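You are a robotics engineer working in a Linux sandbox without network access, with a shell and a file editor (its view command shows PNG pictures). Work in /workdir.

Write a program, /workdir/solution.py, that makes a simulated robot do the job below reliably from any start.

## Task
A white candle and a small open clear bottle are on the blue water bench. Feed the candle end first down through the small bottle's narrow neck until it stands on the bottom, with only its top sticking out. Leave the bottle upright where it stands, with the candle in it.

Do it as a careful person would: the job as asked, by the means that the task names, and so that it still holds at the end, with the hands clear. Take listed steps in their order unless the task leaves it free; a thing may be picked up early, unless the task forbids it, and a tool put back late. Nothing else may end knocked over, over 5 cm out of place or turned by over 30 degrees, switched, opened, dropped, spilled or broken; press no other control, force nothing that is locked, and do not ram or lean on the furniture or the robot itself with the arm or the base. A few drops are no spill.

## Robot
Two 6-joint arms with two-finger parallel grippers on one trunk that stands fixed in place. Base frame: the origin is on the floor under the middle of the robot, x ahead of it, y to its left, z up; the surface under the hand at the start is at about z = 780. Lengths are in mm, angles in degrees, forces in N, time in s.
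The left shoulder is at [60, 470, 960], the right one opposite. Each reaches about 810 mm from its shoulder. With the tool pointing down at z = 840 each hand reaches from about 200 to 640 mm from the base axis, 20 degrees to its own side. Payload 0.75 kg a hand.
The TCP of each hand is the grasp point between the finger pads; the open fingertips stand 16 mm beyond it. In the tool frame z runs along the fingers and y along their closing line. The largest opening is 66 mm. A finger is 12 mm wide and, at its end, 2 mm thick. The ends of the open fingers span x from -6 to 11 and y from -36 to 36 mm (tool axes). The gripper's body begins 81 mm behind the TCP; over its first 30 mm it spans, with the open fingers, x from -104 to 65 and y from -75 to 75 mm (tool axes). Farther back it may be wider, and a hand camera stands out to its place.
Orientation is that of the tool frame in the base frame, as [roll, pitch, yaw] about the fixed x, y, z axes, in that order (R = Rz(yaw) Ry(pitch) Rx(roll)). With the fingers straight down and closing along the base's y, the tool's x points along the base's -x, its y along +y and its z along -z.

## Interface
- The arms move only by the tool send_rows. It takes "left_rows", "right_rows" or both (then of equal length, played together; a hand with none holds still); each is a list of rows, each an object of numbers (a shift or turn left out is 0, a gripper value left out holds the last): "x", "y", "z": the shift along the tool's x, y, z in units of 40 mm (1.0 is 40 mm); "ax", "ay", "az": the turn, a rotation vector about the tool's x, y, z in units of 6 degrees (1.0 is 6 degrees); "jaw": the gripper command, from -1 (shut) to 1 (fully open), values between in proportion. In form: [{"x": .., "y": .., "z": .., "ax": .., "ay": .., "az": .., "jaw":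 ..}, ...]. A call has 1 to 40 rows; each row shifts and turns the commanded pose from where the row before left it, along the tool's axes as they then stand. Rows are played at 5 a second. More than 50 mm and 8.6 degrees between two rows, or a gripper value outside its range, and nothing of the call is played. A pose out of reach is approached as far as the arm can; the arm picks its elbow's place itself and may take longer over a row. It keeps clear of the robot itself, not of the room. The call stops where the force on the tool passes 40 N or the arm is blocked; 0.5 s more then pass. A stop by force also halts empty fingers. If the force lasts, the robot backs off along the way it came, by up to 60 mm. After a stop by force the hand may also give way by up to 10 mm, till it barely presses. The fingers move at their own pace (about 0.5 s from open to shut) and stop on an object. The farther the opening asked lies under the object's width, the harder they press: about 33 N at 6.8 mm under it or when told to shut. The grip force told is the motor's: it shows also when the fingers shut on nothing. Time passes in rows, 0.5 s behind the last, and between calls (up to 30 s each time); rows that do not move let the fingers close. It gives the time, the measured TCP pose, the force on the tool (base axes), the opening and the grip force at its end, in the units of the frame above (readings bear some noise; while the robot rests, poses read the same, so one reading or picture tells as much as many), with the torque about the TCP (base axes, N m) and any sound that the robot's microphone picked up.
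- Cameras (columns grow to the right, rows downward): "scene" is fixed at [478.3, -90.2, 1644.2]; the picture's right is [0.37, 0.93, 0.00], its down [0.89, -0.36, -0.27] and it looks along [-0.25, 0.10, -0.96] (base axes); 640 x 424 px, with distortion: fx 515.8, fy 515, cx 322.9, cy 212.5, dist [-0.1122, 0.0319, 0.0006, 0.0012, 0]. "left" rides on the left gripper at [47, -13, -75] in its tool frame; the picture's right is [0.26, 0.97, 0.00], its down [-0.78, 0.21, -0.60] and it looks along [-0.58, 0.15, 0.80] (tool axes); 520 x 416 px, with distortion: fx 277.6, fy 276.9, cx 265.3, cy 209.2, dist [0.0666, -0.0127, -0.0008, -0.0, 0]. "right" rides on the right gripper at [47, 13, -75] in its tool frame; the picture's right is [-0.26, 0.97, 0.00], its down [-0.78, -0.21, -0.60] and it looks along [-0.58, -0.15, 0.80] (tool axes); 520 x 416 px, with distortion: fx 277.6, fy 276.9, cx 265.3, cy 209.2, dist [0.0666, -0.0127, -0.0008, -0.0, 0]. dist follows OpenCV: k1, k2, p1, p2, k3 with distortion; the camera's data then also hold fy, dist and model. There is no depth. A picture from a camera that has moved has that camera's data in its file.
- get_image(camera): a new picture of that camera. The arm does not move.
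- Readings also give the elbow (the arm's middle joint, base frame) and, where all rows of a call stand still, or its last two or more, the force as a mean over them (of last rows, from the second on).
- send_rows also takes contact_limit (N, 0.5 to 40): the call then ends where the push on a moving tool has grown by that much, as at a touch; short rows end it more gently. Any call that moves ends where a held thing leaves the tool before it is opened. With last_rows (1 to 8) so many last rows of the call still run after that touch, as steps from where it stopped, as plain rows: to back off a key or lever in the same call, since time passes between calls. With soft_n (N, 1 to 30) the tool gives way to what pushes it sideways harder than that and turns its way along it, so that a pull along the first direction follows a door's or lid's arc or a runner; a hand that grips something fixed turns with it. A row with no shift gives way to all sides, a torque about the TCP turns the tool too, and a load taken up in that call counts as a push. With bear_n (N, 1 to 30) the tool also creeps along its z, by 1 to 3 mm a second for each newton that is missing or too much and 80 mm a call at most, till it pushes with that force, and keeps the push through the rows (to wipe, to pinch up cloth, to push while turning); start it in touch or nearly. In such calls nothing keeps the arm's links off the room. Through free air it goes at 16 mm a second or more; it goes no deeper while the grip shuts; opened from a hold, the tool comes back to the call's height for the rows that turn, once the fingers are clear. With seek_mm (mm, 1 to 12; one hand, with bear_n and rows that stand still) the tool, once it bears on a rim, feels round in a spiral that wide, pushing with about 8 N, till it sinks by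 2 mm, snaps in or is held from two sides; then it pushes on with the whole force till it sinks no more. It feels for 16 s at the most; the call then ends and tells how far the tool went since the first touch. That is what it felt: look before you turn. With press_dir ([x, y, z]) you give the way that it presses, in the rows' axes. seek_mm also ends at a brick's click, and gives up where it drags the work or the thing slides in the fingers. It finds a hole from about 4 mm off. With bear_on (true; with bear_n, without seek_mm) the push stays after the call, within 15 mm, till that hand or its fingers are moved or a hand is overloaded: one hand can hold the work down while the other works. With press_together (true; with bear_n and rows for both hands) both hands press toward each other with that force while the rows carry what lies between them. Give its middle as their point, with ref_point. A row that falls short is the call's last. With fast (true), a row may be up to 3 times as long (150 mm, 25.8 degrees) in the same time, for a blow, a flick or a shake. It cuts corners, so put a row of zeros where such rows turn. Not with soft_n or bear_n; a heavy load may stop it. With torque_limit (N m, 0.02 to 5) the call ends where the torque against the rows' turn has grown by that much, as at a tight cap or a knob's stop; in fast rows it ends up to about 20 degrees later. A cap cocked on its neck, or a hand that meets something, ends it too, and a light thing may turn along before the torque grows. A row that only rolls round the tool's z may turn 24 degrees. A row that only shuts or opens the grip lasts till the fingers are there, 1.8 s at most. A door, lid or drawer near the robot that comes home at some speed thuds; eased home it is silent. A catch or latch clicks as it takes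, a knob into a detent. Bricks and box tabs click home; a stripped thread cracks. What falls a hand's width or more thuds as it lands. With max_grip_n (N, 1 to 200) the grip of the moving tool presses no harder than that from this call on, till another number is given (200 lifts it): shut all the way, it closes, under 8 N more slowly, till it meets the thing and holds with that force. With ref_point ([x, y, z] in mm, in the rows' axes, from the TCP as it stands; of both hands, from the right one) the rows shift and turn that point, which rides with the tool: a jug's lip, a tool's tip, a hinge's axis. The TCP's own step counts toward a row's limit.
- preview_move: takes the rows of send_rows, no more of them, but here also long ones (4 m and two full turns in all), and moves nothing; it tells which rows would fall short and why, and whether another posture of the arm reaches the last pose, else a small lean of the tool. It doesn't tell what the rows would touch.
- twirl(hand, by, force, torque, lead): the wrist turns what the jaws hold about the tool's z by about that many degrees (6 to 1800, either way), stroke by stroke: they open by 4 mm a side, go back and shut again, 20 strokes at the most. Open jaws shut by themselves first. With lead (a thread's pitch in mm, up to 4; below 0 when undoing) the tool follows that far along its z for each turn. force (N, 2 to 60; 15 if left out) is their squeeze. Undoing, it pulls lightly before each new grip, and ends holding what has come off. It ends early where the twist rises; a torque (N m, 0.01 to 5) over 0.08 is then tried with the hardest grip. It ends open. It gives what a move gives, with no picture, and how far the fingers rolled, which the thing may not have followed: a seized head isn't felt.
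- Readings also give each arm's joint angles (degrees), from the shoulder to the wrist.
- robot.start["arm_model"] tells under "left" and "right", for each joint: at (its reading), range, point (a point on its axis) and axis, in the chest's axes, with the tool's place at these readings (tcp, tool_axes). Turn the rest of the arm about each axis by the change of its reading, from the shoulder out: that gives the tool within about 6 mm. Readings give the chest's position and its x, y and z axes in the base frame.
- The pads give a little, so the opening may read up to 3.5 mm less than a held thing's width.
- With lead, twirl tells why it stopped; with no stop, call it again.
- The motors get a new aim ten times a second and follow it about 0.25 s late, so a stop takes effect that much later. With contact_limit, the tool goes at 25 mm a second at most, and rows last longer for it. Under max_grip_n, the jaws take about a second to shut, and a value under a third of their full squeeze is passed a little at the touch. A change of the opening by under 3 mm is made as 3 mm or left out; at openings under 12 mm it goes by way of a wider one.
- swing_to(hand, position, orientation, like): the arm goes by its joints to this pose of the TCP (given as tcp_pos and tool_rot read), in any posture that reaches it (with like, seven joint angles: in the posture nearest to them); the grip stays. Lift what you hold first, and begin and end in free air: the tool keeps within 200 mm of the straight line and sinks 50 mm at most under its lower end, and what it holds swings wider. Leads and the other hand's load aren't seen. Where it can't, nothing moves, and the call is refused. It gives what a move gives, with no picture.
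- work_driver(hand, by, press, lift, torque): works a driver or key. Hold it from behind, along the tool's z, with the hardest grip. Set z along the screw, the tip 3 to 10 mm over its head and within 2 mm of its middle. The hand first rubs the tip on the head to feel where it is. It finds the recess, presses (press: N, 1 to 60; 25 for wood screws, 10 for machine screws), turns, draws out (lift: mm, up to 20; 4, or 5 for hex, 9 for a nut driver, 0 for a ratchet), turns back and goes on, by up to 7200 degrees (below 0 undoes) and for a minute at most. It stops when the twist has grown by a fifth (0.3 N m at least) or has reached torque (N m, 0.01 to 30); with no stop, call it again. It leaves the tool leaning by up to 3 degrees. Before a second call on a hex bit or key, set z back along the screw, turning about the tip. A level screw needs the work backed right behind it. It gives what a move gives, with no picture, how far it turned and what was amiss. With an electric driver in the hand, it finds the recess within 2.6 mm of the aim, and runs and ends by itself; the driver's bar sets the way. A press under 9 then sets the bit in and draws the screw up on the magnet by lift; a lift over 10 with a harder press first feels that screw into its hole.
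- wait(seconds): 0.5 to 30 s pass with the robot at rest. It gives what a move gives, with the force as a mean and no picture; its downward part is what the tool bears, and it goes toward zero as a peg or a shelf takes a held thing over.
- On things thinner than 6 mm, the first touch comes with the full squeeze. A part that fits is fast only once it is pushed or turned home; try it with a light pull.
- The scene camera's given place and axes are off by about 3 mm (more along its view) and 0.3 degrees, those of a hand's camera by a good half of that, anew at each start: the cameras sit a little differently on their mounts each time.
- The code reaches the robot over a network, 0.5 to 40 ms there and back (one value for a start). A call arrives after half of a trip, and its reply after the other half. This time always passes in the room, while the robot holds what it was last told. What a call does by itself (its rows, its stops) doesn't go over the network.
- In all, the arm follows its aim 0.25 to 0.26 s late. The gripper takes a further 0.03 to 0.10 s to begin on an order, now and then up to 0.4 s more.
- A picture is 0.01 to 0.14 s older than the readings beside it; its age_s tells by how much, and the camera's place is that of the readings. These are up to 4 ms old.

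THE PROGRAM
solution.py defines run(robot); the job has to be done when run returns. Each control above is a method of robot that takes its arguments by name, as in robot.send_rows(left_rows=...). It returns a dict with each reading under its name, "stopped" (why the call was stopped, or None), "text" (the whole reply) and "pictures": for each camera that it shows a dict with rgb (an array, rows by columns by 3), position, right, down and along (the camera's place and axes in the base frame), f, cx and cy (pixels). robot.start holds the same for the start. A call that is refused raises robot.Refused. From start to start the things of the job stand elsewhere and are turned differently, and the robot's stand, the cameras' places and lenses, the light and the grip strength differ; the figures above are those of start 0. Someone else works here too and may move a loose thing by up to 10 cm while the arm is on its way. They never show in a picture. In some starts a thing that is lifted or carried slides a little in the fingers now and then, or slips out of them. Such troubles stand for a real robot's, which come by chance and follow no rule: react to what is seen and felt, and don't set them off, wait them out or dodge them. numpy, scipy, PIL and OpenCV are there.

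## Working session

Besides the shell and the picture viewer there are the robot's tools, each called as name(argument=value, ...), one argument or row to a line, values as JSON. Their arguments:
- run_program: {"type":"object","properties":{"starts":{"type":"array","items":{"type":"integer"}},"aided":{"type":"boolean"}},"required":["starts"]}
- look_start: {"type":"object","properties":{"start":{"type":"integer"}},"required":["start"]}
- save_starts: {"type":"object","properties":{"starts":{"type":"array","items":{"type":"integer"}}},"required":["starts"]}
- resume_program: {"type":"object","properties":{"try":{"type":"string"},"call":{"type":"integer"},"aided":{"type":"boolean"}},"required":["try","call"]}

Start 0 reads:
t: 0.0
left_tcp_pos: [281.3, 71.1, 1045.8]
left_tool_rot: [179.4, -0.3, 179.9]
left_wrist_force: [0.5, 0.2, 0.7]
left_wrist_torque: [0.02, -0.01, -0.02]
left_gripper_width: 66.0
left_grasp_force: 0.1
left_joint angles: [61.0, 20.3, 0.0, 65.0, 0.0, 95.5, 60.8]
left_elbow: [137.9, 329.9, 1221.0]
right_tcp_pos: [357.4, -218.0, 1040.0]
right_tool_rot: [-179.6, -0.5, -179.8]
right_wrist_force: [0.1, 0.5, -0.6]
right_wrist_torque: [0.02, 0.01, 0.01]
right_gripper_width: 66.0
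right_grasp_force: 0.1
right_joint angles: [40.3, 6.4, 0.0, 85.9, 0.0, 88.4, 40.0]
right_elbow: [130.0, -410.0, 1251.9]
chest position: [-0.1, 0.1, 959.9]
chest axes: [[1.0, -0.0002, 0.0], [0.0002, 1.0, 0.0], [0.0, 0.0, 1.0]]
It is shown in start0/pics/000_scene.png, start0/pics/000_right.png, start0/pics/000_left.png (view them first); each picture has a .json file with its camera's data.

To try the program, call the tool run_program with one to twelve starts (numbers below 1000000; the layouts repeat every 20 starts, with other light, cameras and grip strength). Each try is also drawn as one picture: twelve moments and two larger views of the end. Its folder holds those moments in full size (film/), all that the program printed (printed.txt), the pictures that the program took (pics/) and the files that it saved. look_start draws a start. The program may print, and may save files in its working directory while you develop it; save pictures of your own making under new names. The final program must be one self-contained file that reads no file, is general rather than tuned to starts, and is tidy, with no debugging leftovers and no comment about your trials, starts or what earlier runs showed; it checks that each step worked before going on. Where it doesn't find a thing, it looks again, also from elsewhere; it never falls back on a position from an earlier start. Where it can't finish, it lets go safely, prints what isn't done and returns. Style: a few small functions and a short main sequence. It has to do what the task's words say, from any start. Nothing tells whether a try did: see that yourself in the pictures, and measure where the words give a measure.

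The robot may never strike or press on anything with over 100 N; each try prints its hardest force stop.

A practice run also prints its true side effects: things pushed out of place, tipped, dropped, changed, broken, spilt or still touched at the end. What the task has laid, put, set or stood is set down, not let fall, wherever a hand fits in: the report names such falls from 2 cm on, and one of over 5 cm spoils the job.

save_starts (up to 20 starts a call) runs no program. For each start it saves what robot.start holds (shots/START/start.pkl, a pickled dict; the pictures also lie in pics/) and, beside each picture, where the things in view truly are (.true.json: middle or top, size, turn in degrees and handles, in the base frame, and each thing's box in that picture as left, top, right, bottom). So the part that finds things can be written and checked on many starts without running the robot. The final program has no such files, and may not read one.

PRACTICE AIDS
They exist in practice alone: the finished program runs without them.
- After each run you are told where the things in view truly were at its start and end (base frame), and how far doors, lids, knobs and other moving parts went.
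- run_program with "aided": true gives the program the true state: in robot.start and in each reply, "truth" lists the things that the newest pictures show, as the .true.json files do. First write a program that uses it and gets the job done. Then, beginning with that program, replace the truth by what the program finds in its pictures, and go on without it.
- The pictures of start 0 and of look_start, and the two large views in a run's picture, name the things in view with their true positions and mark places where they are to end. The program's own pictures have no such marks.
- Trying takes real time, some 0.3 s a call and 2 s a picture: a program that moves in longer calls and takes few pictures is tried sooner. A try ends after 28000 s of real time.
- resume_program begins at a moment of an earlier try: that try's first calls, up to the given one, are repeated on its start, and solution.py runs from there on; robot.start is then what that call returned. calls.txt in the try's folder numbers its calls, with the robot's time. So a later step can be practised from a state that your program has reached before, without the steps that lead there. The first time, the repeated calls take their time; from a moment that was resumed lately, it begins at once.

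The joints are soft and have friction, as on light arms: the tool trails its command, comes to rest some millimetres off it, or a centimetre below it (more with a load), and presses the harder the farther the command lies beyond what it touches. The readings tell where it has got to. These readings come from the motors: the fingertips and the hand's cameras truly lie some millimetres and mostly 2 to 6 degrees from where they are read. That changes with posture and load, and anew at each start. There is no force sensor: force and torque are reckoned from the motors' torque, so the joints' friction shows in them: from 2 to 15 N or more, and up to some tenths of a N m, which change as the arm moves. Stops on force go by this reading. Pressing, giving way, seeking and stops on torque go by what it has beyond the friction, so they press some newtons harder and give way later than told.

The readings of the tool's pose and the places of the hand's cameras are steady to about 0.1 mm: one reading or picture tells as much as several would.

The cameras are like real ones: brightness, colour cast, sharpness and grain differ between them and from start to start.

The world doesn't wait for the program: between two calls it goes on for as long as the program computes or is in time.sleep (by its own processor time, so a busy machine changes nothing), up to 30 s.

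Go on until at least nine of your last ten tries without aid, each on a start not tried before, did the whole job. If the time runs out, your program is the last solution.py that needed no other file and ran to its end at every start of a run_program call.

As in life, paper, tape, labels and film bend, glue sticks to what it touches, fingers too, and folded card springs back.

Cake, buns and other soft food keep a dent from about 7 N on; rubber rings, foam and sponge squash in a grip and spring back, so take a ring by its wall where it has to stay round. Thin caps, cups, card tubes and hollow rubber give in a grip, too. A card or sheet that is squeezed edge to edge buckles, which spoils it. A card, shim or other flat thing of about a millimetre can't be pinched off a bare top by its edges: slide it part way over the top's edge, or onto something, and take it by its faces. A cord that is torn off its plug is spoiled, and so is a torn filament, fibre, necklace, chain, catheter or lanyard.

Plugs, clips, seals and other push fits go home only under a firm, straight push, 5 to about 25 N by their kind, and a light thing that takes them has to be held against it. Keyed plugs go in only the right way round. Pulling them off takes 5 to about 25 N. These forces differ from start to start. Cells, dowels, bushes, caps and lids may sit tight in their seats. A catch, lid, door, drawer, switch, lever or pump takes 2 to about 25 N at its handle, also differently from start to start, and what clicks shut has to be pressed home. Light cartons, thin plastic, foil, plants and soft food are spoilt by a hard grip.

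```bash
cd /workdir; ls -laR . | head -50; for f in start0/pics/*.json; do echo $f; cat $f; echo; done; nproc; free -g; python3 -V
```

```text
.:
total 16
drwxr-xr-x  4 agent agent 4096 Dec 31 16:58 .
drwxr-xr-x 22 root  root  4096 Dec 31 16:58 ..
drwxr-xr-x  2 agent agent 4096 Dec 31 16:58 pics
drwxr-xr-x  3 agent agent 4096 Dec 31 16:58 start0

./pics:
total 8
drwxr-xr-x 2 agent agent 4096 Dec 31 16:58 .
drwxr-xr-x 4 agent agent 4096 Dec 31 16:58 ..

./start0:
total 12
drwxr-xr-x 3 agent agent 4096 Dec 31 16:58 .
drwxr-xr-x 4 agent agent 4096 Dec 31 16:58 ..
drwxr-xr-x 2 agent agent 4096 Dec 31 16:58 pics

./start0/pics:
total 884
drwxr-xr-x 2 agent agent   4096 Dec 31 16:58 .
drwxr-xr-x 3 agent agent   4096 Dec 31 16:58 ..
-rw-r--r-- 1 agent agent    269 Jan  1  1970 000_left.json
-rw-r--r-- 1 agent agent 280612 Jan  1  1970 000_left.png
-rw-r--r-- 1 agent agent    275 Jan  1  1970 000_right.json
-rw-r--r-- 1 agent agent 257790 Jan  1  1970 000_right.png
-rw-r--r-- 1 agent agent    272 Jan  1  1970 000_scene.json
-rw-r--r-- 1 agent agent 341905 Jan  1  1970 000_scene.png
start0/pics/000_left.json
{"position": [235.2, 57.4, 1121.8], "right": [-0.2541, 0.9671, 0.0129], "down": [0.78, 0.197, 0.5939], "along": [0.5719, 0.1611, -0.8044], "f": 277.6, "cx": 265.3, "cy": 209.2, "fy": 276.9, "dist": [0.0666, -0.0127, -0.0008, -0.0, 0], "model": "radial", "age_s": 0.025}
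start0/pics/000_right.json
{"position": [311.0, -205.4, 1116.6], "right": [0.2531, 0.9674, -0.0093], "down": [0.782, -0.1989, 0.5908], "along": [0.5696, -0.1568, -0.8068], "f": 277.6, "cx": 265.3, "cy": 209.2, "fy": 276.9, "dist": [0.0666, -0.0127, -0.0008, -0.0, 0], "model": "radial", "age_s": 0.021}
start0/pics/000_scene.json
{"position": [478.3, -90.2, 1644.2], "right": [0.3706, 0.9288, 0.0], "down": [0.8934, -0.3564, -0.2735], "along": [-0.254, 0.1013, -0.9619], "f": 515.8, "cx": 322.9, "cy": 212.5, "fy": 515.0, "dist": [-0.1122, 0.0319, 0.0006, 0.0012, 0], "model": "radial", "age_s": 0.062}
2
               total        used        free      shared  buff/cache   available
Mem:               3           0           3           0           0           3
Swap:              0           0           0
Python 3.13.15
```

View /workdir/start0/pics/000_scene.png

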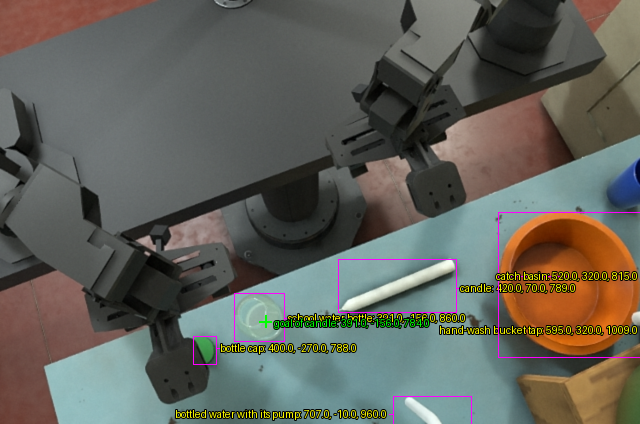

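View /workdir/start0/pics/000_right.png

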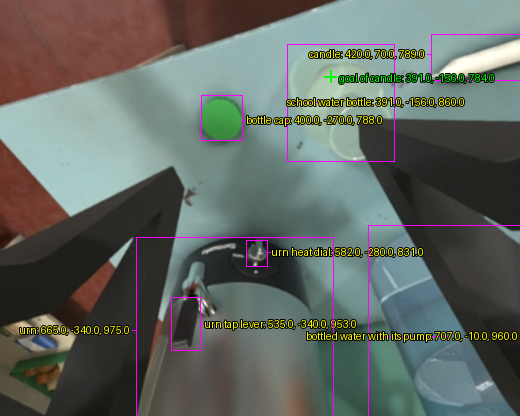

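View /workdir/start0/pics/000_left.png

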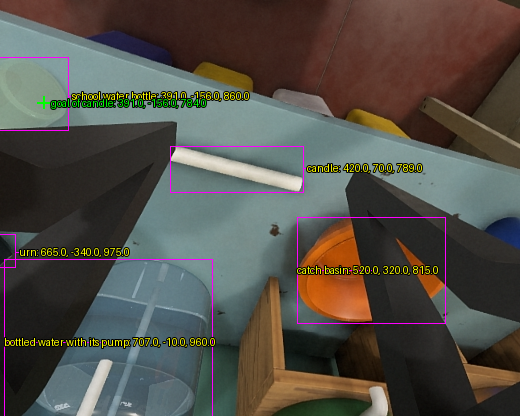

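save_starts(
  starts=[0,1,2,3,4,5,6,7,8,9,10,11,12,13,14,15,16,17,18,19],
)

```text
shots/0: start.pkl, pics/000_scene.true.json, pics/000_right.true.json, pics/000_left.true.json
shots/1: start.pkl, pics/000_scene.true.json, pics/000_right.true.json, pics/000_left.true.json
shots/2: start.pkl, pics/000_scene.true.json, pics/000_right.true.json, pics/000_left.true.json
shots/3: start.pkl, pics/000_scene.true.json, pics/000_right.true.json, pics/000_left.true.json
shots/4: start.pkl, pics/000_scene.true.json, pics/000_right.true.json, pics/000_left.true.json
shots/5: start.pkl, pics/000_scene.true.json, pics/000_right.true.json, pics/000_left.true.json
shots/6: start.pkl, pics/000_scene.true.json, pics/000_right.true.json, pics/000_left.true.json
shots/7: start.pkl, pics/000_scene.true.json, pics/000_right.true.json, pics/000_left.true.json
shots/8: start.pkl, pics/000_scene.true.json, pics/000_right.true.json, pics/000_left.true.json
shots/9: start.pkl, pics/000_scene.true.json, pics/000_right.true.json, pics/000_left.true.json
shots/10: start.pkl, pics/000_scene.true.json, pics/000_right.true.json, pics/000_left.true.json
shots/11: start.pkl, pics/000_scene.true.json, pics/000_right.true.json, pics/000_left.true.json
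shots/12: start.pkl, pics/000_scene.true.json, pics/000_right.true.json, pics/000_left.true.json
shots/13: start.pkl, pics/000_scene.true.json, pics/000_right.true.json, pics/000_left.true.json
shots/14: start.pkl, pics/000_scene.true.json, pics/000_right.true.json, pics/000_left.true.json
shots/15: start.pkl, pics/000_scene.true.json, pics/000_right.true.json, pics/000_left.true.json
shots/16: start.pkl, pics/000_scene.true.json, pics/000_right.true.json, pics/000_left.true.json
shots/17: start.pkl, pics/000_scene.true.json, pics/000_right.true.json, pics/000_left.true.json
shots/18: start.pkl, pics/000_scene.true.json, pics/000_right.true.json, pics/000_left.true.json
shots/19: start.pkl, pics/000_scene.true.json, pics/000_right.true.json, pics/000_left.true.json
```

```bash
cd /workdir; ls shots/0 shots/0/pics; cat shots/0/pics/000_scene.true.json; echo; python3 -c "
import pickle
s=pickle.load(open('shots/0/start.pkl','rb'))
for k,v in s.items():
    if k=='pictures':
        for c,p in v.items(): print(c,{a:(b if a!='rgb' else b.shape) for a,b in p.items()})
    else: print(k,repr(v))
"; pip list 2>/dev/null
```

```text
shots/0:
pics
start.pkl

shots/0/pics:
000_left.json
000_left.png
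000_left.true.json
000_right.json
000_right.png
000_right.true.json
000_scene.json
000_scene.png
000_scene.true.json
{"time_s": 0.0, "things": [{"name": "candle", "centre": [420.0, 70.0, 789.0], "size": [21.0, 18.0, 200.0], "yaw": 0.0, "tilt": 90, "foot_top_z": [780.0, 798.0], "handles": [[420.0, 70.0, 789.0]], "box": [338, 259, 456, 312]}, {"name": "school bottle", "top": [391.0, -156.0, 784.0], "size": [45.0, 45.0], "yaw": 115.0}, {"name": "school water bottle", "centre": [391.0, -156.0, 860.0], "size": [66.0, 66.0, 160.0], "yaw": 115.0, "tilt": 0, "foot_top_z": [780.0, 940.0], "box": [234, 293, 284, 341]}, {"name": "urn tap lever", "centre": [535.0, -340.0, 953.0], "handles": [[535.0, -340.0, 966.0]], "moves": "turns", "axis": [0.0, -1.0, 0.0], "pivot": [535.0, -340.0, 928.0], "now": 0.0, "shut_open": [0.0, 60.0]}, {"name": "bottle cap", "centre": [400.0, -270.0, 788.0], "size": [46.0, 46.0, 16.0], "yaw": -90.0, "tilt": 0, "foot_top_z": [780.0, 796.0], "box": [193, 336, 216, 364]}, {"name": "urn heat dial", "centre": [582.0, -280.0, 831.0], "handles": [[583.0, -281.0, 831.0]], "moves": "turns", "axis": [-0.88, 0.48, 0.0], "pivot": [591.0, -285.0, 831.0], "now": 180.0, "shut_open": [180.0, 0.0]}, {"name": "urn", "centre": [665.0, -340.0, 975.0], "size": [311.0, 279.0, 391.0], "yaw": -90.0, "tilt": 0, "foot_top_z": [780.0, 1171.0], "handles": [[691.0, -484.0, 1116.0], [691.0, -196.0, 1116.0]]}, {"name": "hand-wash bucket tap", "centre": [595.0, 320.0, 1009.0], "handles": [[585.0, 320.0, 1010.0]], "moves": "turns", "axis": [0.0, 0.0, 1.0], "pivot": [610.0, 320.0, 990.0], "now": 0.0, "shut_open": [0.0, 90.0], "box": [643, 297, 655, 329]}, {"name": "catch basin", "centre": [520.0, 320.0, 815.0], "size": [230.0, 224.0, 71.0], "yaw": 134.0, "tilt": 0, "foot_top_z": [780.0, 851.0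], "box": [498, 212, 640, 357]}, {"name": "bottled water with its pump", "centre": [707.0, -10.0, 960.0], "size": [220.0, 286.0, 360.0], "yaw": -90.0, "tilt": 0, "foot_top_z": [780.0, 1140.0], "box": [393, 396, 471, 436]}]}
stopped None
text 't: 0.0\nleft_tcp_pos: [281.3, 71.1, 1045.8]\nleft_tool_rot: [179.4, -0.3, 179.9]\nleft_wrist_force: [0.5, 0.2, 0.7]\nleft_wrist_torque: [0.02, -0.01, -0.02]\nleft_gripper_width: 66.0\nleft_grasp_force: 0.1\nleft_joint angles: [61.0, 20.3, 0.0, 65.0, 0.0, 95.5, 60.8]\nleft_elbow: [137.9, 329.9, 1221.0]\nright_tcp_pos: [357.4, -218.0, 1040.0]\nright_tool_rot: [-179.6, -0.5, -179.8]\nright_wrist_force: [0.1, 0.5, -0.6]\nright_wrist_torque: [0.02, 0.01, 0.01]\nright_gripper_width: 66.0\nright_grasp_force: 0.1\nright_joint angles: [40.3, 6.4, 0.0, 85.9, 0.0, 88.4, 40.0]\nright_elbow: [130.0, -410.0, 1251.9]\nchest position: [-0.1, 0.1, 959.9]\nchest axes: [[1.0, -0.0002, 0.0], [0.0002, 1.0, 0.0], [0.0, 0.0, 1.0]]'
t 0.0
left_tcp_pos [281.3, 71.1, 1045.8]
left_tool_rot [179.4, -0.3, 179.9]
left_wrist_force [0.5, 0.2, 0.7]
left_wrist_torque [0.02, -0.01, -0.02]
left_gripper_width 66.0
left_grasp_force 0.1
left_joint angles [61.0, 20.3, 0.0, 65.0, 0.0, 95.5, 60.8]
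left_elbow [137.9, 329.9, 1221.0]
right_tcp_pos [357.4, -218.0, 1040.0]
right_tool_rot [-179.6, -0.5, -179.8]
right_wrist_force [0.1, 0.5, -0.6]
right_wrist_torque [0.02, 0.01, 0.01]
right_gripper_width 66.0
right_grasp_force 0.1
right_joint angles [40.3, 6.4, 0.0, 85.9, 0.0, 88.4, 40.0]
right_elbow [130.0, -410.0, 1251.9]
chest position [-0.1, 0.1, 959.9]
chest axes [[1.0, -0.0002, 0.0], [0.0002, 1.0, 0.0], [0.0, 0.0, 1.0]]
scene {'position': array([ 478.3,  -90.2, 1644.2]), 'right': array([0.3706, 0.9288, 0.    ]), 'down': array([ 0.8934, -0.3564, -0.2735]), 'along': array([-0.254 ,  0.1013, -0.9619]), 'f': 515.8, 'cx': 322.9, 'cy': 212.5, 'fy': 515.0, 'dist': array([-0.1122,  0.0319,  0.0006,  0.0012,  0.    ]), 'model': 'radial', 'age_s': 0.062, 'rgb': (424, 640, 3)}
right {'position': array([ 311. , -205.4, 1116.6]), 'right': array([ 0.2531,  0.9674, -0.0093]), 'down': array([ 0.782 , -0.1989,  0.5908]), 'along': array([ 0.5696, -0.1568, -0.8068]), 'f': 277.6, 'cx': 265.3, 'cy': 209.2, 'fy': 276.9, 'dist': array([ 0.0666, -0.0127, -0.0008, -0.    ,  0.    ]), 'model': 'radial', 'age_s': 0.021, 'rgb': (416, 520, 3)}
left {'position': array([ 235.2,   57.4, 1121.8]), 'right': array([-0.2541,  0.9671,  0.0129]), 'down': array([0.78  , 0.197 , 0.5939]), 'along': array([ 0.5719,  0.1611, -0.8044]), 'f': 277.6, 'cx': 265.3, 'cy': 209.2, 'fy': 276.9, 'dist': array([ 0.0666, -0.0127, -0.0008, -0.    ,  0.    ]), 'model': 'radial', 'age_s': 0.025, 'rgb': (416, 520, 3)}
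arm_model {'left': {'at': [60.97, 20.26, 0.0, 64.99, 0.02, 95.5, 60.85], 'range': [[-175.0, 175.0], [-104.0, 70.0], [0.0, 0.0], [2.0, 178.0], [-175.0, 175.0], [-105.0, 126.0], [-175.0, 175.0]], 'point': [[60.0, 470.0, -48.1], [60.0, 470.0, 0.0], [60.0, 470.0, 0.0], [137.5, 330.3, 260.8], [234.2, 156.0, 277.4], [282.6, 68.9, 285.6], [281.9, 70.1, 180.9]], 'axis': [[0.0, 0.0, -1.0], [0.8744, 0.4852, 0.0], [0.0, 0.0, 0.0], [0.8744, 0.4852, 0.0], [-0.4836, 0.8714, -0.0828], [0.8744, 0.4852, -0.0004], [0.0068, -0.0113, 0.9999]], 'slides': [False, False, False, False, False, False, False], 'tcp': [281.3, 71.2, 85.9], 'tool_axes': [[-1.0, 0.0013, 0.006], [0.0014, 0.9999, 0.0113], [-0.006, 0.0113, -0.9999]]}, 'right': {'at': [40.28, 6.35, 0.0, 85.92, 0.01, 88.41, 40.03], 'range': [[-175.0, 175.0], [-104.0, 70.0], [0.0, 0.0], [2.0, 178.0], [-175.0, 175.0], [-105.0, 126.0], [-175.0, 175.0]], 'point': [[60.0, -470.0, -48.0], [60.0, -470.0, 0.0], [60.0, -470.0, 0.0], [130.5, -410.3, 291.6], [282.9, -281.1, 283.6], [359.1, -216.5, 279.7], [358.2, -217.2, 174.9]], 'axis': [[0.0, 0.0, 1.0], [-0.6466, 0.7629, 0.0], [0.0, 0.0, 0.0], [-0.6466, 0.7629, 0.0], [0.7623, 0.6461, -0.0397], [-0.6466, 0.7629, 0.0003], [-0.0093, -0.0075, -0.9999]], 'slides': [False, False, False, False, False, False, False], 'tcp': [357.4, -218.0, 79.9], 'tool_axes': [[-1.0, -0.0036, 0.0085], [-0.0036, 1.0, -0.0075], [-0.0085, -0.0075, -0.9999]]}}
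```

```bash
cd /workdir; mkdir -p dev; cat > dev/mont.py <<'E'
import pickle,numpy as np,cv2,sys
def mont(ims,cols):
    while len(ims)%cols: ims.append(np.zeros_like(ims[0]))
    return np.vstack([np.hstack(ims[i:i+cols]) for i in range(0,len(ims),cols)])
if __name__=='__main__':
  for part in range(4):
    ims=[]
    for i in range(part*6,min(20,part*6+6)):
        s=pickle.load(open(f'shots/{i}/start.pkl','rb'))
        im=np.array(s['pictures']['scene']['rgb'])[:,:,::-1].copy()
        cv2.putText(im,str(i),(10,30),0,1,(0,255,255),2)
        ims.append(im)
    cv2.imwrite(f'dev/m{part}.png',mont(ims,2))
E
python3 dev/mont.py
```

```text
(no output)
```

View /workdir/dev/m0.png

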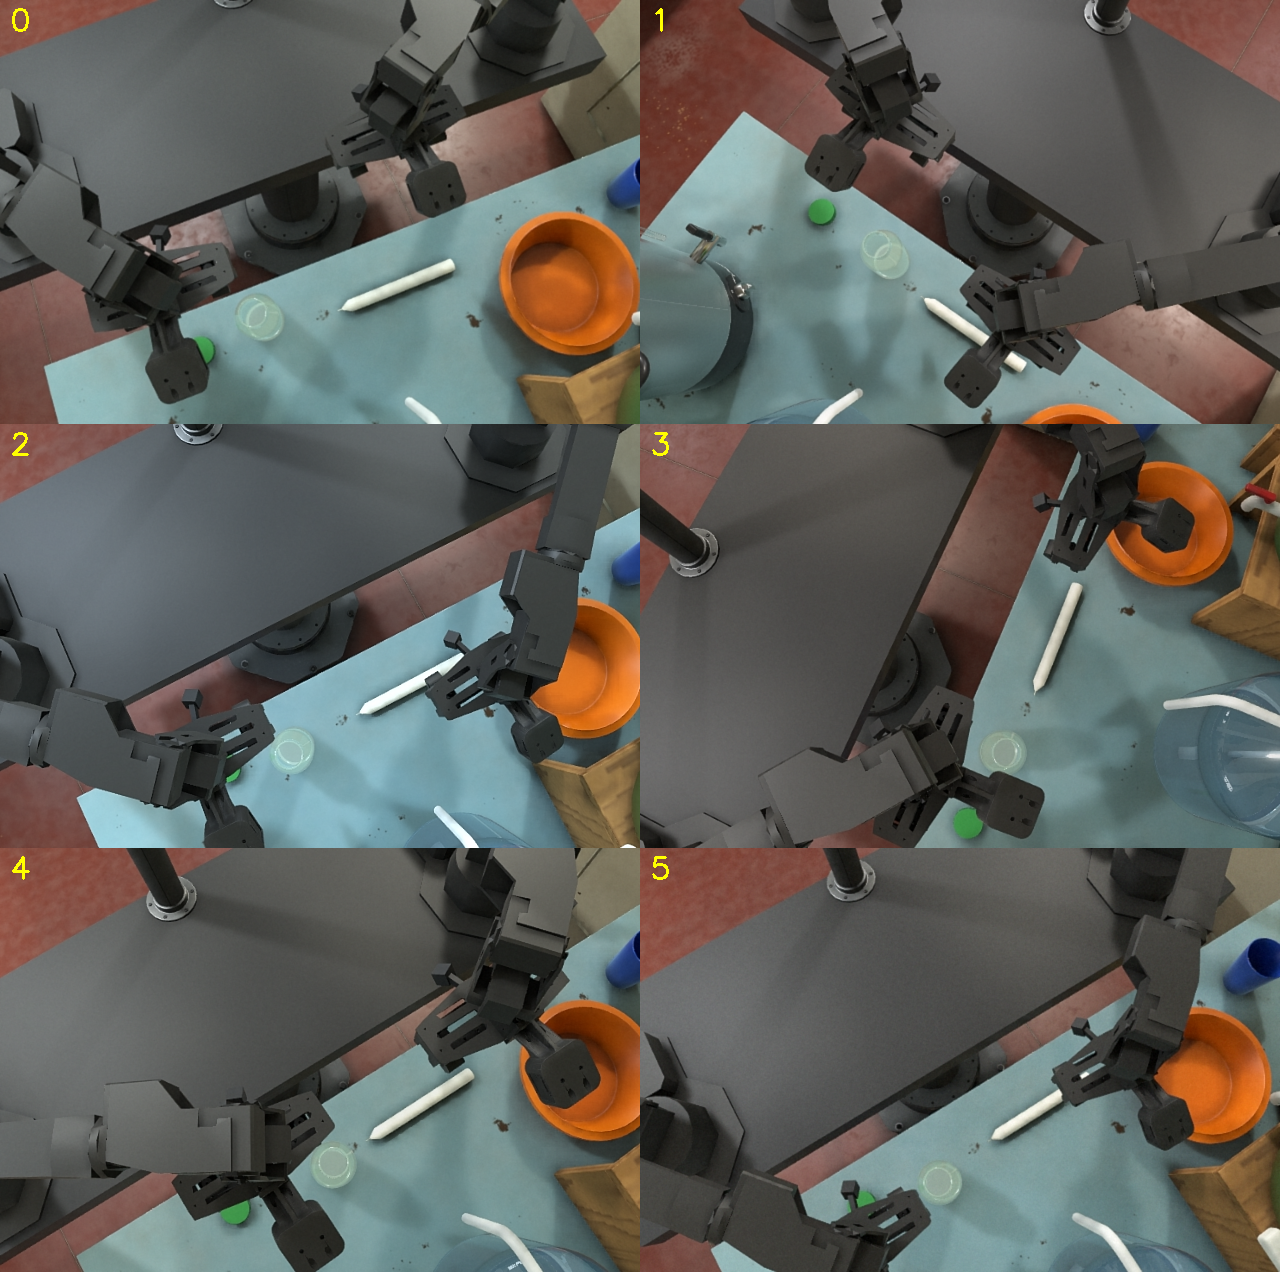

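View /workdir/dev/m1.png

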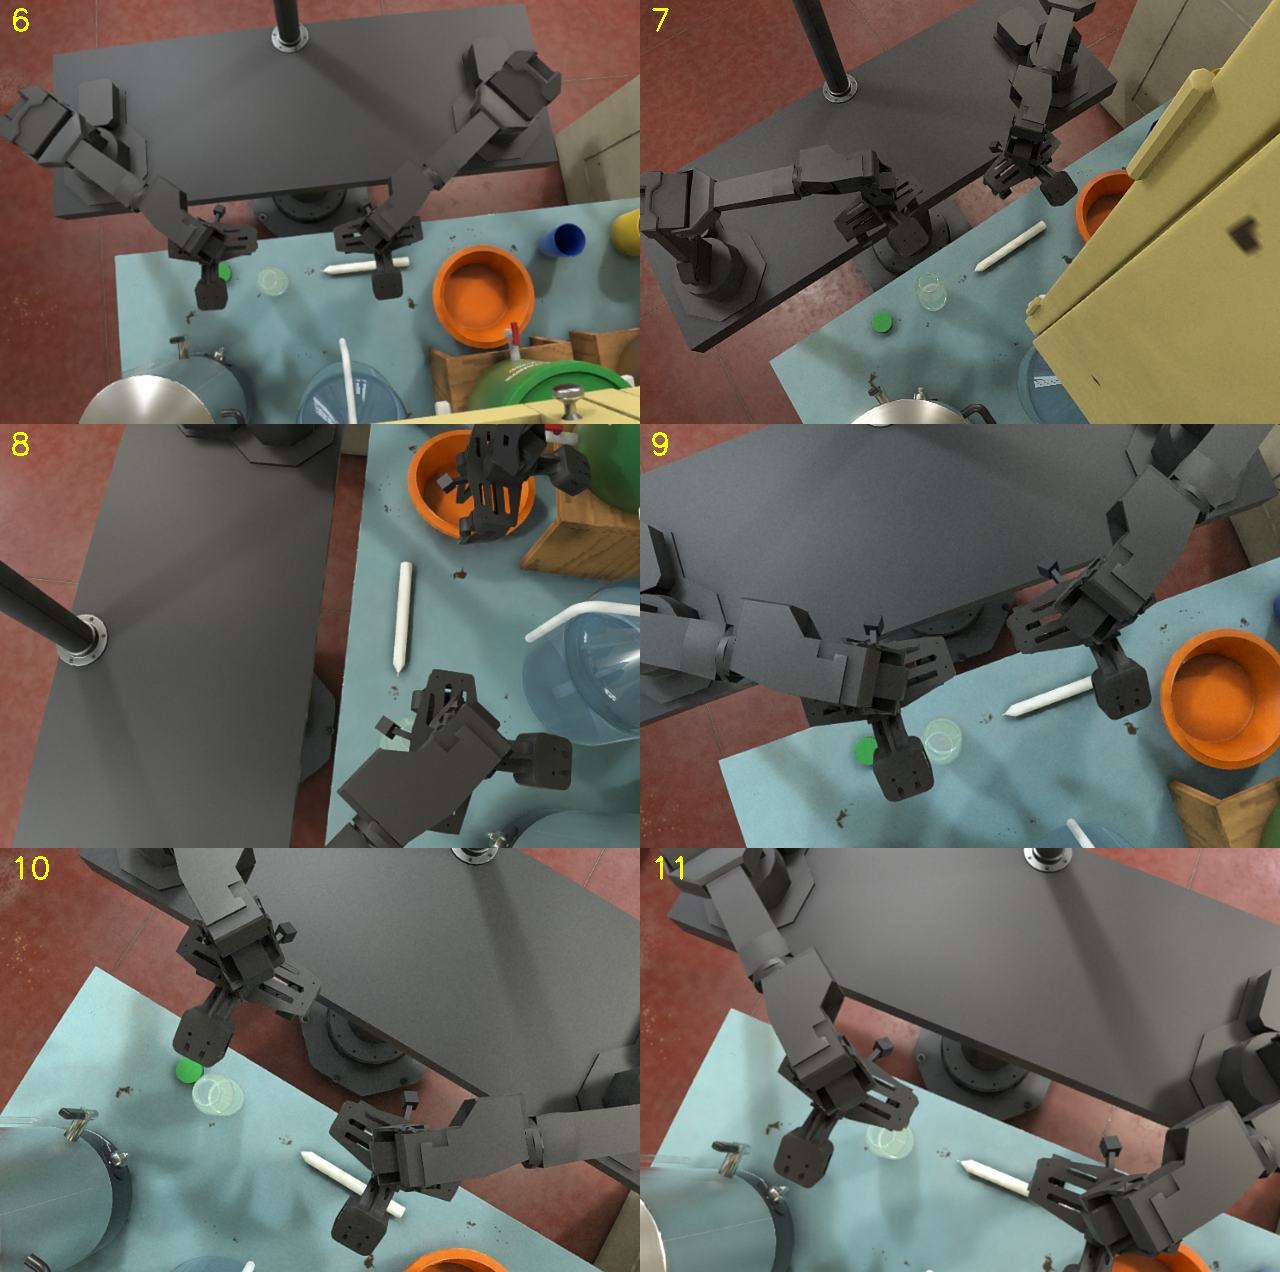

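```bash
cd /workdir; python3 -c "
import pickle,json
for i in range(20):
    s=pickle.load(open(f'shots/{i}/start.pkl','rb'))
    T={}
    for c in ['scene','left','right']:
        for t in json.load(open(f'shots/{i}/pics/000_{c}.true.json'))['things']: T[t['name']]=t
    print(i,s['left_tcp_pos'],s['right_tcp_pos'],s['chest position'],s['pictures']['scene']['position'])
    for n,t in T.items():
        if n in('candle','school water bottle','bottle cap','school bottle'): print('    ',n,t.get('centre',t.get('top')),t.get('size'),t.get('yaw'),t.get('tilt'))
    print('      ',[(n,t.get('centre')) for n,t in T.items() if n not in('candle','school water bottle','bottle cap','school bottle')])
"
```

```text
0 [281.3, 71.1, 1045.8] [357.4, -218.0, 1040.0] [-0.1, 0.1, 959.9] [ 478.3  -90.2 1644.2]
     candle [420.0, 70.0, 789.0] [21.0, 18.0, 200.0] 0.0 90
     school bottle [391.0, -156.0, 784.0] [45.0, 45.0] 115.0 None
     school water bottle [391.0, -156.0, 860.0] [66.0, 66.0, 160.0] 115.0 0
     bottle cap [400.0, -270.0, 788.0] [46.0, 46.0, 16.0] -90.0 0
       [('urn tap lever', [535.0, -340.0, 953.0]), ('urn heat dial', [582.0, -280.0, 831.0]), ('urn', [665.0, -340.0, 975.0]), ('hand-wash bucket tap', [595.0, 320.0, 1009.0]), ('catch basin', [520.0, 320.0, 815.0]), ('bottled water with its pump', [707.0, -10.0, 960.0])]
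1 [385.6, 160.8, 969.0] [275.4, -90.5, 1059.5] [0.0, -0.0, 959.9] [ 438.1  112.2 1651.5]
     candle [420.0, 120.0, 789.0] [21.0, 18.0, 200.0] 0.0 90
     school bottle [399.0, -67.0, 784.0] [45.0, 45.0] -41.0 None
     school water bottle [399.0, -67.0, 860.0] [66.0, 66.0, 160.0] -41.0 0
     bottle cap [400.0, -220.0, 788.0] [46.0, 46.0, 16.0] -90.0 0
       [('catch basin', [520.0, 370.0, 815.0]), ('urn tap lever', [535.0, -290.0, 953.0]), ('bottled water with its pump', [707.0, 40.0, 960.0]), ('urn heat dial', [582.0, -230.0, 831.0]), ('bucket riser', [750.0, 370.0, 870.0])]
2 [387.2, 157.6, 969.2] [317.0, -158.3, 1040.6] [-0.0, 0.1, 960.1] [ 329.4  -31.9 1659.4]
     candle [370.0, 120.0, 789.0] [21.0, 18.0, 200.0] 0.0 90
     school bottle [370.0, -103.0, 784.0] [45.0, 45.0] 92.0 None
     school water bottle [370.0, -103.0, 860.0] [66.0, 66.0, 160.0] 92.0 0
     bottle cap [350.0, -220.0, 788.0] [46.0, 46.0, 16.0] -90.0 0
       [('urn tap lever', [485.0, -290.0, 953.0]), ('catch basin', [470.0, 370.0, 815.0]), ('urn heat dial', [532.0, -230.0, 831.0]), ('bottled water with its pump', [657.0, 40.0, 960.0]), ('hand-wash bucket', [677.0, 370.0, 1080.0]), ('bucket riser', [700.0, 370.0, 870.0]), ('urn', [615.0, -290.0, 975.0]), ('blue drinking cup', [371.0, 570.0, 833.0])]
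3 [370.0, 194.9, 1013.9] [319.7, -151.6, 1057.7] [0.2, 0.0, 959.9] [ 341.1 -117.9 1648.9]
     candle [420.0, 120.0, 789.0] [21.0, 18.0, 200.0] 0.0 90
     school bottle [402.0, -97.0, 784.0] [45.0, 45.0] -100.0 None
     school water bottle [402.0, -97.0, 860.0] [66.0, 66.0, 160.0] -100.0 0
     bottle cap [400.0, -220.0, 788.0] [46.0, 46.0, 16.0] -90.0 0
       [('urn tap lever', [535.0, -290.0, 953.0]), ('hand-wash bucket tap', [595.0, 370.0, 1009.0]), ('catch basin', [520.0, 370.0, 815.0]), ('urn heat dial', [582.0, -230.0, 831.0]), ('bottled water with its pump', [707.0, 40.0, 960.0]), ('hand-wash bucket', [727.0, 370.0, 1080.0]), ('blue drinking cup', [421.0, 570.0, 833.0]), ('bucket riser', [750.0, 370.0, 870.0]), ('urn', [665.0, -290.0, 975.0])]
4 [297.6, 192.5, 1085.7] [281.1, -71.5, 1060.3] [0.0, 0.0, 959.9] [ 352.8  -37.9 1622.9]
     candle [320.0, 170.0, 789.0] [21.0, 18.0, 200.0] 0.0 90
     school bottle [326.0, -7.0, 784.0] [45.0, 45.0] -172.0 None
     school water bottle [326.0, -7.0, 860.0] [66.0, 66.0, 160.0] -172.0 0
     bottle cap [300.0, -170.0, 788.0] [46.0, 46.0, 16.0] -90.0 0
       [('urn heat dial', [482.0, -180.0, 831.0]), ('bottled water with its pump', [607.0, 90.0, 960.0]), ('catch basin', [420.0, 420.0, 815.0]), ('urn', [565.0, -240.0, 975.0]), ('hand-wash bucket', [627.0, 420.0, 1080.0])]
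5 [334.3, 115.1, 996.4] [348.9, -230.9, 994.4] [0.1, 0.0, 960.0] [ 355.  -108.5 1649.1]
     candle [320.0, 70.0, 789.0] [21.0, 18.0, 200.0] 0.0 90
     school bottle [337.0, -138.0, 784.0] [45.0, 45.0] -63.0 None
     school water bottle [337.0, -138.0, 860.0] [66.0, 66.0, 160.0] -63.0 0
     bottle cap [300.0, -270.0, 788.0] [46.0, 46.0, 16.0] -90.0 0
       [('urn heat dial', [482.0, -280.0, 831.0]), ('hand-wash bucket tap', [495.0, 320.0, 1009.0]), ('catch basin', [420.0, 320.0, 815.0]), ('urn', [565.0, -340.0, 975.0]), ('bottled water with its pump', [607.0, -10.0, 960.0]), ('hand-wash bucket', [627.0, 320.0, 1080.0]), ('bucket riser', [650.0, 320.0, 870.0]), ('blue drinking cup', [321.0, 520.0, 833.0])]
6 [333.3, 120.5, 1037.7] [316.2, -159.7, 1050.0] [0.2, 0.1, 960.0] [ 430.4   19.  2006.7]
     candle [370.0, 120.0, 789.0] [21.0, 18.0, 200.0] 0.0 90
     school bottle [383.0, -97.0, 784.0] [45.0, 45.0] 70.0 None
     school water bottle [383.0, -97.0, 860.0] [66.0, 66.0, 160.0] 70.0 0
     bottle cap [350.0, -220.0, 788.0] [46.0, 46.0, 16.0] -90.0 0
       [('urn tap lever', [485.0, -290.0, 953.0]), ('urn heat dial', [532.0, -230.0, 831.0]), ('hand-wash bucket tap', [545.0, 370.0, 1009.0]), ('catch basin', [470.0, 370.0, 815.0]), ('bottled water with its pump', [657.0, 40.0, 960.0]), ('urn lid', [641.0, -290.0, 1187.0]), ('urn', [615.0, -290.0, 975.0]), ('hand-wash bucket', [677.0, 370.0, 1080.0])]
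7 [321.1, 150.6, 1045.0] [265.5, -115.3, 1084.2] [-0.0, 0.1, 959.9] [ 583.  -156.3 1949.7]
     candle [370.0, 120.0, 789.0] [21.0, 18.0, 200.0] 0.0 90
     school bottle [365.0, -93.0, 784.0] [45.0, 45.0] -83.0 None
     school water bottle [365.0, -93.0, 860.0] [66.0, 66.0, 160.0] -83.0 0
     bottle cap [350.0, -220.0, 788.0] [46.0, 46.0, 16.0] -90.0 0
       [('urn tap lever', [485.0, -290.0, 953.0]), ('hand-wash bucket tap', [545.0, 370.0, 1009.0]), ('catch basin', [470.0, 370.0, 815.0]), ('urn heat dial', [532.0, -230.0, 831.0]), ('bottled water with its pump', [657.0, 40.0, 960.0]), ('urn lid', [641.0, -290.0, 1187.0]), ('hand-wash bucket', [677.0, 370.0, 1080.0])]
8 [372.9, 189.4, 1019.9] [325.9, -139.7, 1052.1] [0.0, -0.1, 960.0] [ 219.5 -190.7 1639. ]
     candle [320.0, 120.0, 789.0] [21.0, 18.0, 200.0] 0.0 90
     school bottle [330.0, -103.0, 784.0] [45.0, 45.0] 20.0 None
     school water bottle [330.0, -103.0, 860.0] [66.0, 66.0, 160.0] 20.0 0
     bottle cap [300.0, -220.0, 788.0] [46.0, 46.0, 16.0] -90.0 0
       [('hand-wash bucket tap', [495.0, 370.0, 1009.0]), ('catch basin', [420.0, 370.0, 815.0]), ('urn heat dial', [482.0, -230.0, 831.0]), ('bottled water with its pump', [607.0, 40.0, 960.0]), ('urn lid', [591.0, -290.0, 1187.0]), ('hand-wash bucket', [627.0, 370.0, 1080.0]), ('bucket riser', [650.0, 370.0, 870.0]), ('urn', [565.0, -290.0, 975.0]), ('blue drinking cup', [321.0, 570.0, 833.0])]
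9 [269.2, 108.3, 1061.0] [267.1, -112.8, 1079.0] [0.1, -0.1, 960.0] [ 302.2  -33.6 1671.1]
     candle [370.0, 120.0, 789.0] [21.0, 18.0, 200.0] 0.0 90
     school bottle [369.0, -93.0, 784.0] [45.0, 45.0] -132.0 None
     school water bottle [369.0, -93.0, 860.0] [66.0, 66.0, 160.0] -132.0 0
     bottle cap [350.0, -220.0, 788.0] [46.0, 46.0, 16.0] -90.0 0
       [('urn tap lever', [485.0, -290.0, 953.0]), ('urn heat dial', [532.0, -230.0, 831.0]), ('catch basin', [470.0, 370.0, 815.0]), ('bottled water with its pump', [657.0, 40.0, 960.0])]
10 [337.7, 107.4, 1028.7] [260.6, -127.7, 1074.4] [0.1, -0.3, 960.0] [ 359.2   20.8 1686.3]
     candle [420.0, 120.0, 789.0] [21.0, 18.0, 200.0] 0.0 90
     school bottle [407.0, -142.0, 784.0] [45.0, 45.0] 8.0 None
     school water bottle [407.0, -142.0, 860.0] [66.0, 66.0, 160.0] 8.0 0
     bottle cap [400.0, -220.0, 788.0] [46.0, 46.0, 16.0] -90.0 0
       [('urn tap lever', [535.0, -290.0, 953.0]), ('catch basin', [520.0, 370.0, 815.0]), ('bottled water with its pump', [707.0, 40.0, 960.0]), ('urn heat dial', [582.0, -230.0, 831.0])]
11 [356.9, 218.0, 1072.3] [346.8, -71.1, 1034.1] [0.1, 0.1, 960.0] [ 382.2   83.5 1660.5]
     candle [370.0, 170.0, 789.0] [21.0, 18.0, 200.0] 0.0 90
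     school bottle [379.0, -47.0, 784.0] [45.0, 45.0] 95.0 None
     school water bottle [379.0, -47.0, 860.0] [66.0, 66.0, 160.0] 95.0 0
     bottle cap [350.0, -170.0, 788.0] [46.0, 46.0, 16.0] -90.0 0
       [('urn tap lever', [485.0, -240.0, 953.0]), ('urn heat dial', [532.0, -180.0, 831.0]), ('catch basin', [470.0, 420.0, 815.0]), ('urn lid', [641.0, -240.0, 1187.0]), ('bottled water with its pump', [657.0, 90.0, 960.0]), ('urn', [615.0, -240.0, 975.0]), ('hand-wash bucket', [677.0, 420.0, 1080.0]), ('bucket riser', [700.0, 420.0, 870.0])]
12 [399.4, 122.7, 969.0] [365.5, -202.7, 994.1] [-0.1, 0.1, 960.2] [ 378.3  -99.1 1641.5]
     candle [370.0, 70.0, 789.0] [21.0, 18.0, 200.0] 0.0 90
     school bottle [393.0, -102.0, 784.0] [45.0, 45.0] -141.0 None
     school water bottle [393.0, -102.0, 860.0] [66.0, 66.0, 160.0] -141.0 0
     bottle cap [350.0, -270.0, 788.0] [46.0, 46.0, 16.0] -90.0 0
       [('urn heat dial', [532.0, -280.0, 831.0]), ('hand-wash bucket tap', [545.0, 320.0, 1009.0]), ('catch basin', [470.0, 320.0, 815.0]), ('bottled water with its pump', [657.0, -10.0, 960.0]), ('urn', [615.0, -340.0, 975.0]), ('hand-wash bucket', [677.0, 320.0, 1080.0]), ('bucket riser', [700.0, 320.0, 870.0]), ('blue drinking cup', [371.0, 520.0, 833.0])]
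13 [264.9, 119.2, 1091.0] [375.9, -183.2, 990.0] [-0.0, 0.2, 960.0] [ 236.6 -116.7 1665.9]
     candle [370.0, 120.0, 789.0] [21.0, 18.0, 200.0] 0.0 90
     school bottle [341.0, -105.0, 784.0] [45.0, 45.0] -122.0 None
     school water bottle [341.0, -105.0, 860.0] [66.0, 66.0, 160.0] -122.0 0
     bottle cap [350.0, -220.0, 788.0] [46.0, 46.0, 16.0] -90.0 0
       [('urn tap lever', [485.0, -290.0, 953.0]), ('urn heat dial', [532.0, -230.0, 831.0]), ('urn', [615.0, -290.0, 975.0]), ('urn lid', [641.0, -290.0, 1187.0]), ('bottled water with its pump', [657.0, 40.0, 960.0]), ('catch basin', [470.0, 370.0, 815.0])]
14 [277.5, 86.4, 1086.3] [349.1, -230.4, 992.4] [-0.0, 0.2, 960.0] [ 388.7    5.6 1662.9]
     candle [370.0, 70.0, 789.0] [21.0, 18.0, 200.0] 0.0 90
     school bottle [357.0, -173.0, 784.0] [45.0, 45.0] 147.0 None
     school water bottle [357.0, -173.0, 860.0] [66.0, 66.0, 160.0] 147.0 0
     bottle cap [350.0, -270.0, 788.0] [46.0, 46.0, 16.0] -90.0 0
       [('urn tap lever', [485.0, -340.0, 953.0]), ('urn heat dial', [532.0, -280.0, 831.0]), ('urn', [615.0, -340.0, 975.0]), ('urn lid', [641.0, -340.0, 1187.0]), ('hand-wash bucket tap', [545.0, 320.0, 1009.0]), ('bottled water with its pump', [657.0, -10.0, 960.0]), ('catch basin', [470.0, 320.0, 815.0])]
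15 [332.1, 123.6, 1045.7] [411.2, -229.2, 998.0] [0.0, 0.0, 960.0] [ 286.  -189.8 1644.8]
     candle [370.0, 70.0, 789.0] [21.0, 18.0, 200.0] 0.0 90
     school bottle [382.0, -107.0, 784.0] [45.0, 45.0] 59.0 None
     school water bottle [382.0, -107.0, 860.0] [66.0, 66.0, 160.0] 59.0 0
     bottle cap [350.0, -270.0, 788.0] [46.0, 46.0, 16.0] -90.0 0
       [('urn tap lever', [485.0, -340.0, 953.0]), ('urn heat dial', [532.0, -280.0, 831.0]), ('urn', [615.0, -340.0, 975.0]), ('hand-wash bucket tap', [545.0, 320.0, 1009.0]), ('catch basin', [470.0, 320.0, 815.0]), ('bottled water with its pump', [657.0, -10.0, 960.0]), ('hand-wash bucket', [677.0, 320.0, 1080.0]), ('bucket riser', [700.0, 320.0, 870.0])]
16 [432.6, 393.3, 1028.6] [284.5, -54.8, 1054.3] [-0.1, 0.1, 960.1] [ 215.   141.3 1693.7]
     candle [370.0, 170.0, 789.0] [21.0, 18.0, 200.0] 0.0 90
     school bottle [343.0, 15.0, 784.0] [45.0, 45.0] 20.0 None
     school water bottle [343.0, 15.0, 860.0] [66.0, 66.0, 160.0] 20.0 0
     bottle cap [350.0, -170.0, 788.0] [46.0, 46.0, 16.0] -90.0 0
       [('hand-wash bucket tap', [545.0, 420.0, 1009.0]), ('catch basin', [470.0, 420.0, 815.0]), ('hand-wash bucket', [677.0, 420.0, 1080.0]), ('urn tap lever', [485.0, -240.0, 953.0]), ('bucket riser', [700.0, 420.0, 870.0]), ('blue drinking cup', [371.0, 620.0, 833.0]), ('urn heat dial', [532.0, -180.0, 831.0]), ('bottled water with its pump', [657.0, 90.0, 960.0]), ('urn', [615.0, -240.0, 975.0]), ('water filter', [661.0, 760.0, 995.0])]
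17 [318.3, 155.8, 1070.8] [278.0, -81.6, 1059.2] [-0.2, 0.0, 960.1] [ 372.2  -48.8 1664.1]
     candle [420.0, 120.0, 789.0] [21.0, 18.0, 200.0] 0.0 90
     school bottle [433.0, -73.0, 784.0] [45.0, 45.0] -39.0 None
     school water bottle [433.0, -73.0, 860.0] [66.0, 66.0, 160.0] -39.0 0
     bottle cap [400.0, -220.0, 788.0] [46.0, 46.0, 16.0] -90.0 0
       [('urn tap lever', [535.0, -290.0, 953.0]), ('hand-wash bucket tap', [595.0, 370.0, 1009.0]), ('catch basin', [520.0, 370.0, 815.0]), ('urn heat dial', [582.0, -230.0, 831.0]), ('bottled water with its pump', [707.0, 40.0, 960.0])]
18 [344.2, 237.9, 992.5] [284.2, -55.3, 1046.5] [-0.1, 0.1, 960.3] [ 306.6  148.  1637.1]
     candle [320.0, 170.0, 789.0] [21.0, 18.0, 200.0] 0.0 90
     school bottle [301.0, 16.0, 784.0] [45.0, 45.0] -170.0 None
     school water bottle [301.0, 16.0, 860.0] [66.0, 66.0, 160.0] -170.0 0
     bottle cap [300.0, -170.0, 788.0] [46.0, 46.0, 16.0] -90.0 0
       [('urn tap lever', [435.0, -240.0, 953.0]), ('catch basin', [420.0, 420.0, 815.0]), ('urn heat dial', [482.0, -180.0, 831.0]), ('bottled water with its pump', [607.0, 90.0, 960.0]), ('hand-wash bucket', [627.0, 420.0, 1080.0]), ('bucket riser', [650.0, 420.0, 870.0]), ('urn', [565.0, -240.0, 975.0])]
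19 [325.3, 140.3, 1016.5] [312.0, -167.8, 1055.7] [0.3, -0.1, 960.0] [ 473.2  -42.5 1670.9]
     candle [420.0, 120.0, 789.0] [21.0, 18.0, 200.0] 0.0 90
     school bottle [426.0, -150.0, 784.0] [45.0, 45.0] 177.0 None
     school water bottle [426.0, -150.0, 860.0] [66.0, 66.0, 160.0] 177.0 0
     bottle cap [400.0, -220.0, 788.0] [46.0, 46.0, 16.0] -90.0 0
       [('urn tap lever', [535.0, -290.0, 953.0]), ('urn heat dial', [582.0, -230.0, 831.0]), ('hand-wash bucket tap', [595.0, 370.0, 1009.0]), ('catch basin', [520.0, 370.0, 815.0]), ('bottled water with its pump', [707.0, 40.0, 960.0]), ('urn', [665.0, -290.0, 975.0])]
```

```bash
cd /workdir; cat > dev/z.py <<'E'
import pickle,numpy as np,cv2,json
from mont import mont
ims=[]
for i in range(20):
    s=pickle.load(open(f'shots/{i}/start.pkl','rb'))
    for c in ['scene']:
        im=np.array(s['pictures'][c]['rgb'])[:,:,::-1].copy()
        for t in json.load(open(f'shots/{i}/pics/000_{c}.true.json'))['things']:
            if t['name']=='school water bottle' and 'box' in t:
                b=t['box'];u,v=(b[0]+b[2])//2,(b[1]+b[3])//2
                cr=cv2.getRectSubPix(im,(80,80),(u,v))
                cr=cv2.resize(cr,None,fx=3,fy=3,interpolation=cv2.INTER_CUBIC)
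                cv2.putText(cr,str(i),(5,20),0,.7,(0,255,255),2)
                ims.append(cr)
cv2.imwrite('dev/z.png',mont(ims,5))
ims=[]
for i in range(20):
    s=pickle.load(open(f'shots/{i}/start.pkl','rb'))
    for c in ['right']:
        im=np.array(s['pictures'][c]['rgb'])[:,:,::-1].copy()
        cv2.putText(im,str(i),(5,20),0,.7,(0,255,255),2)
        if i in (1,2,3,4,7,9): ims.append(im)
cv2.imwrite('dev/z2.png',mont(ims,3))
E
python3 dev/z.py; python3 -c "
import numpy,scipy,cv2,PIL;print(numpy.__version__,scipy.__version__,cv2.__version__,PIL.__version__)"; python3 -c "import matplotlib"
```

```text
2.3.5 1.16.1 4.12.0 12.3.0Traceback (most recent call last):
  File "<string>", line 1, in <module>
    import matplotlib
ModuleNotFoundError: No module named 'matplotlib'
```

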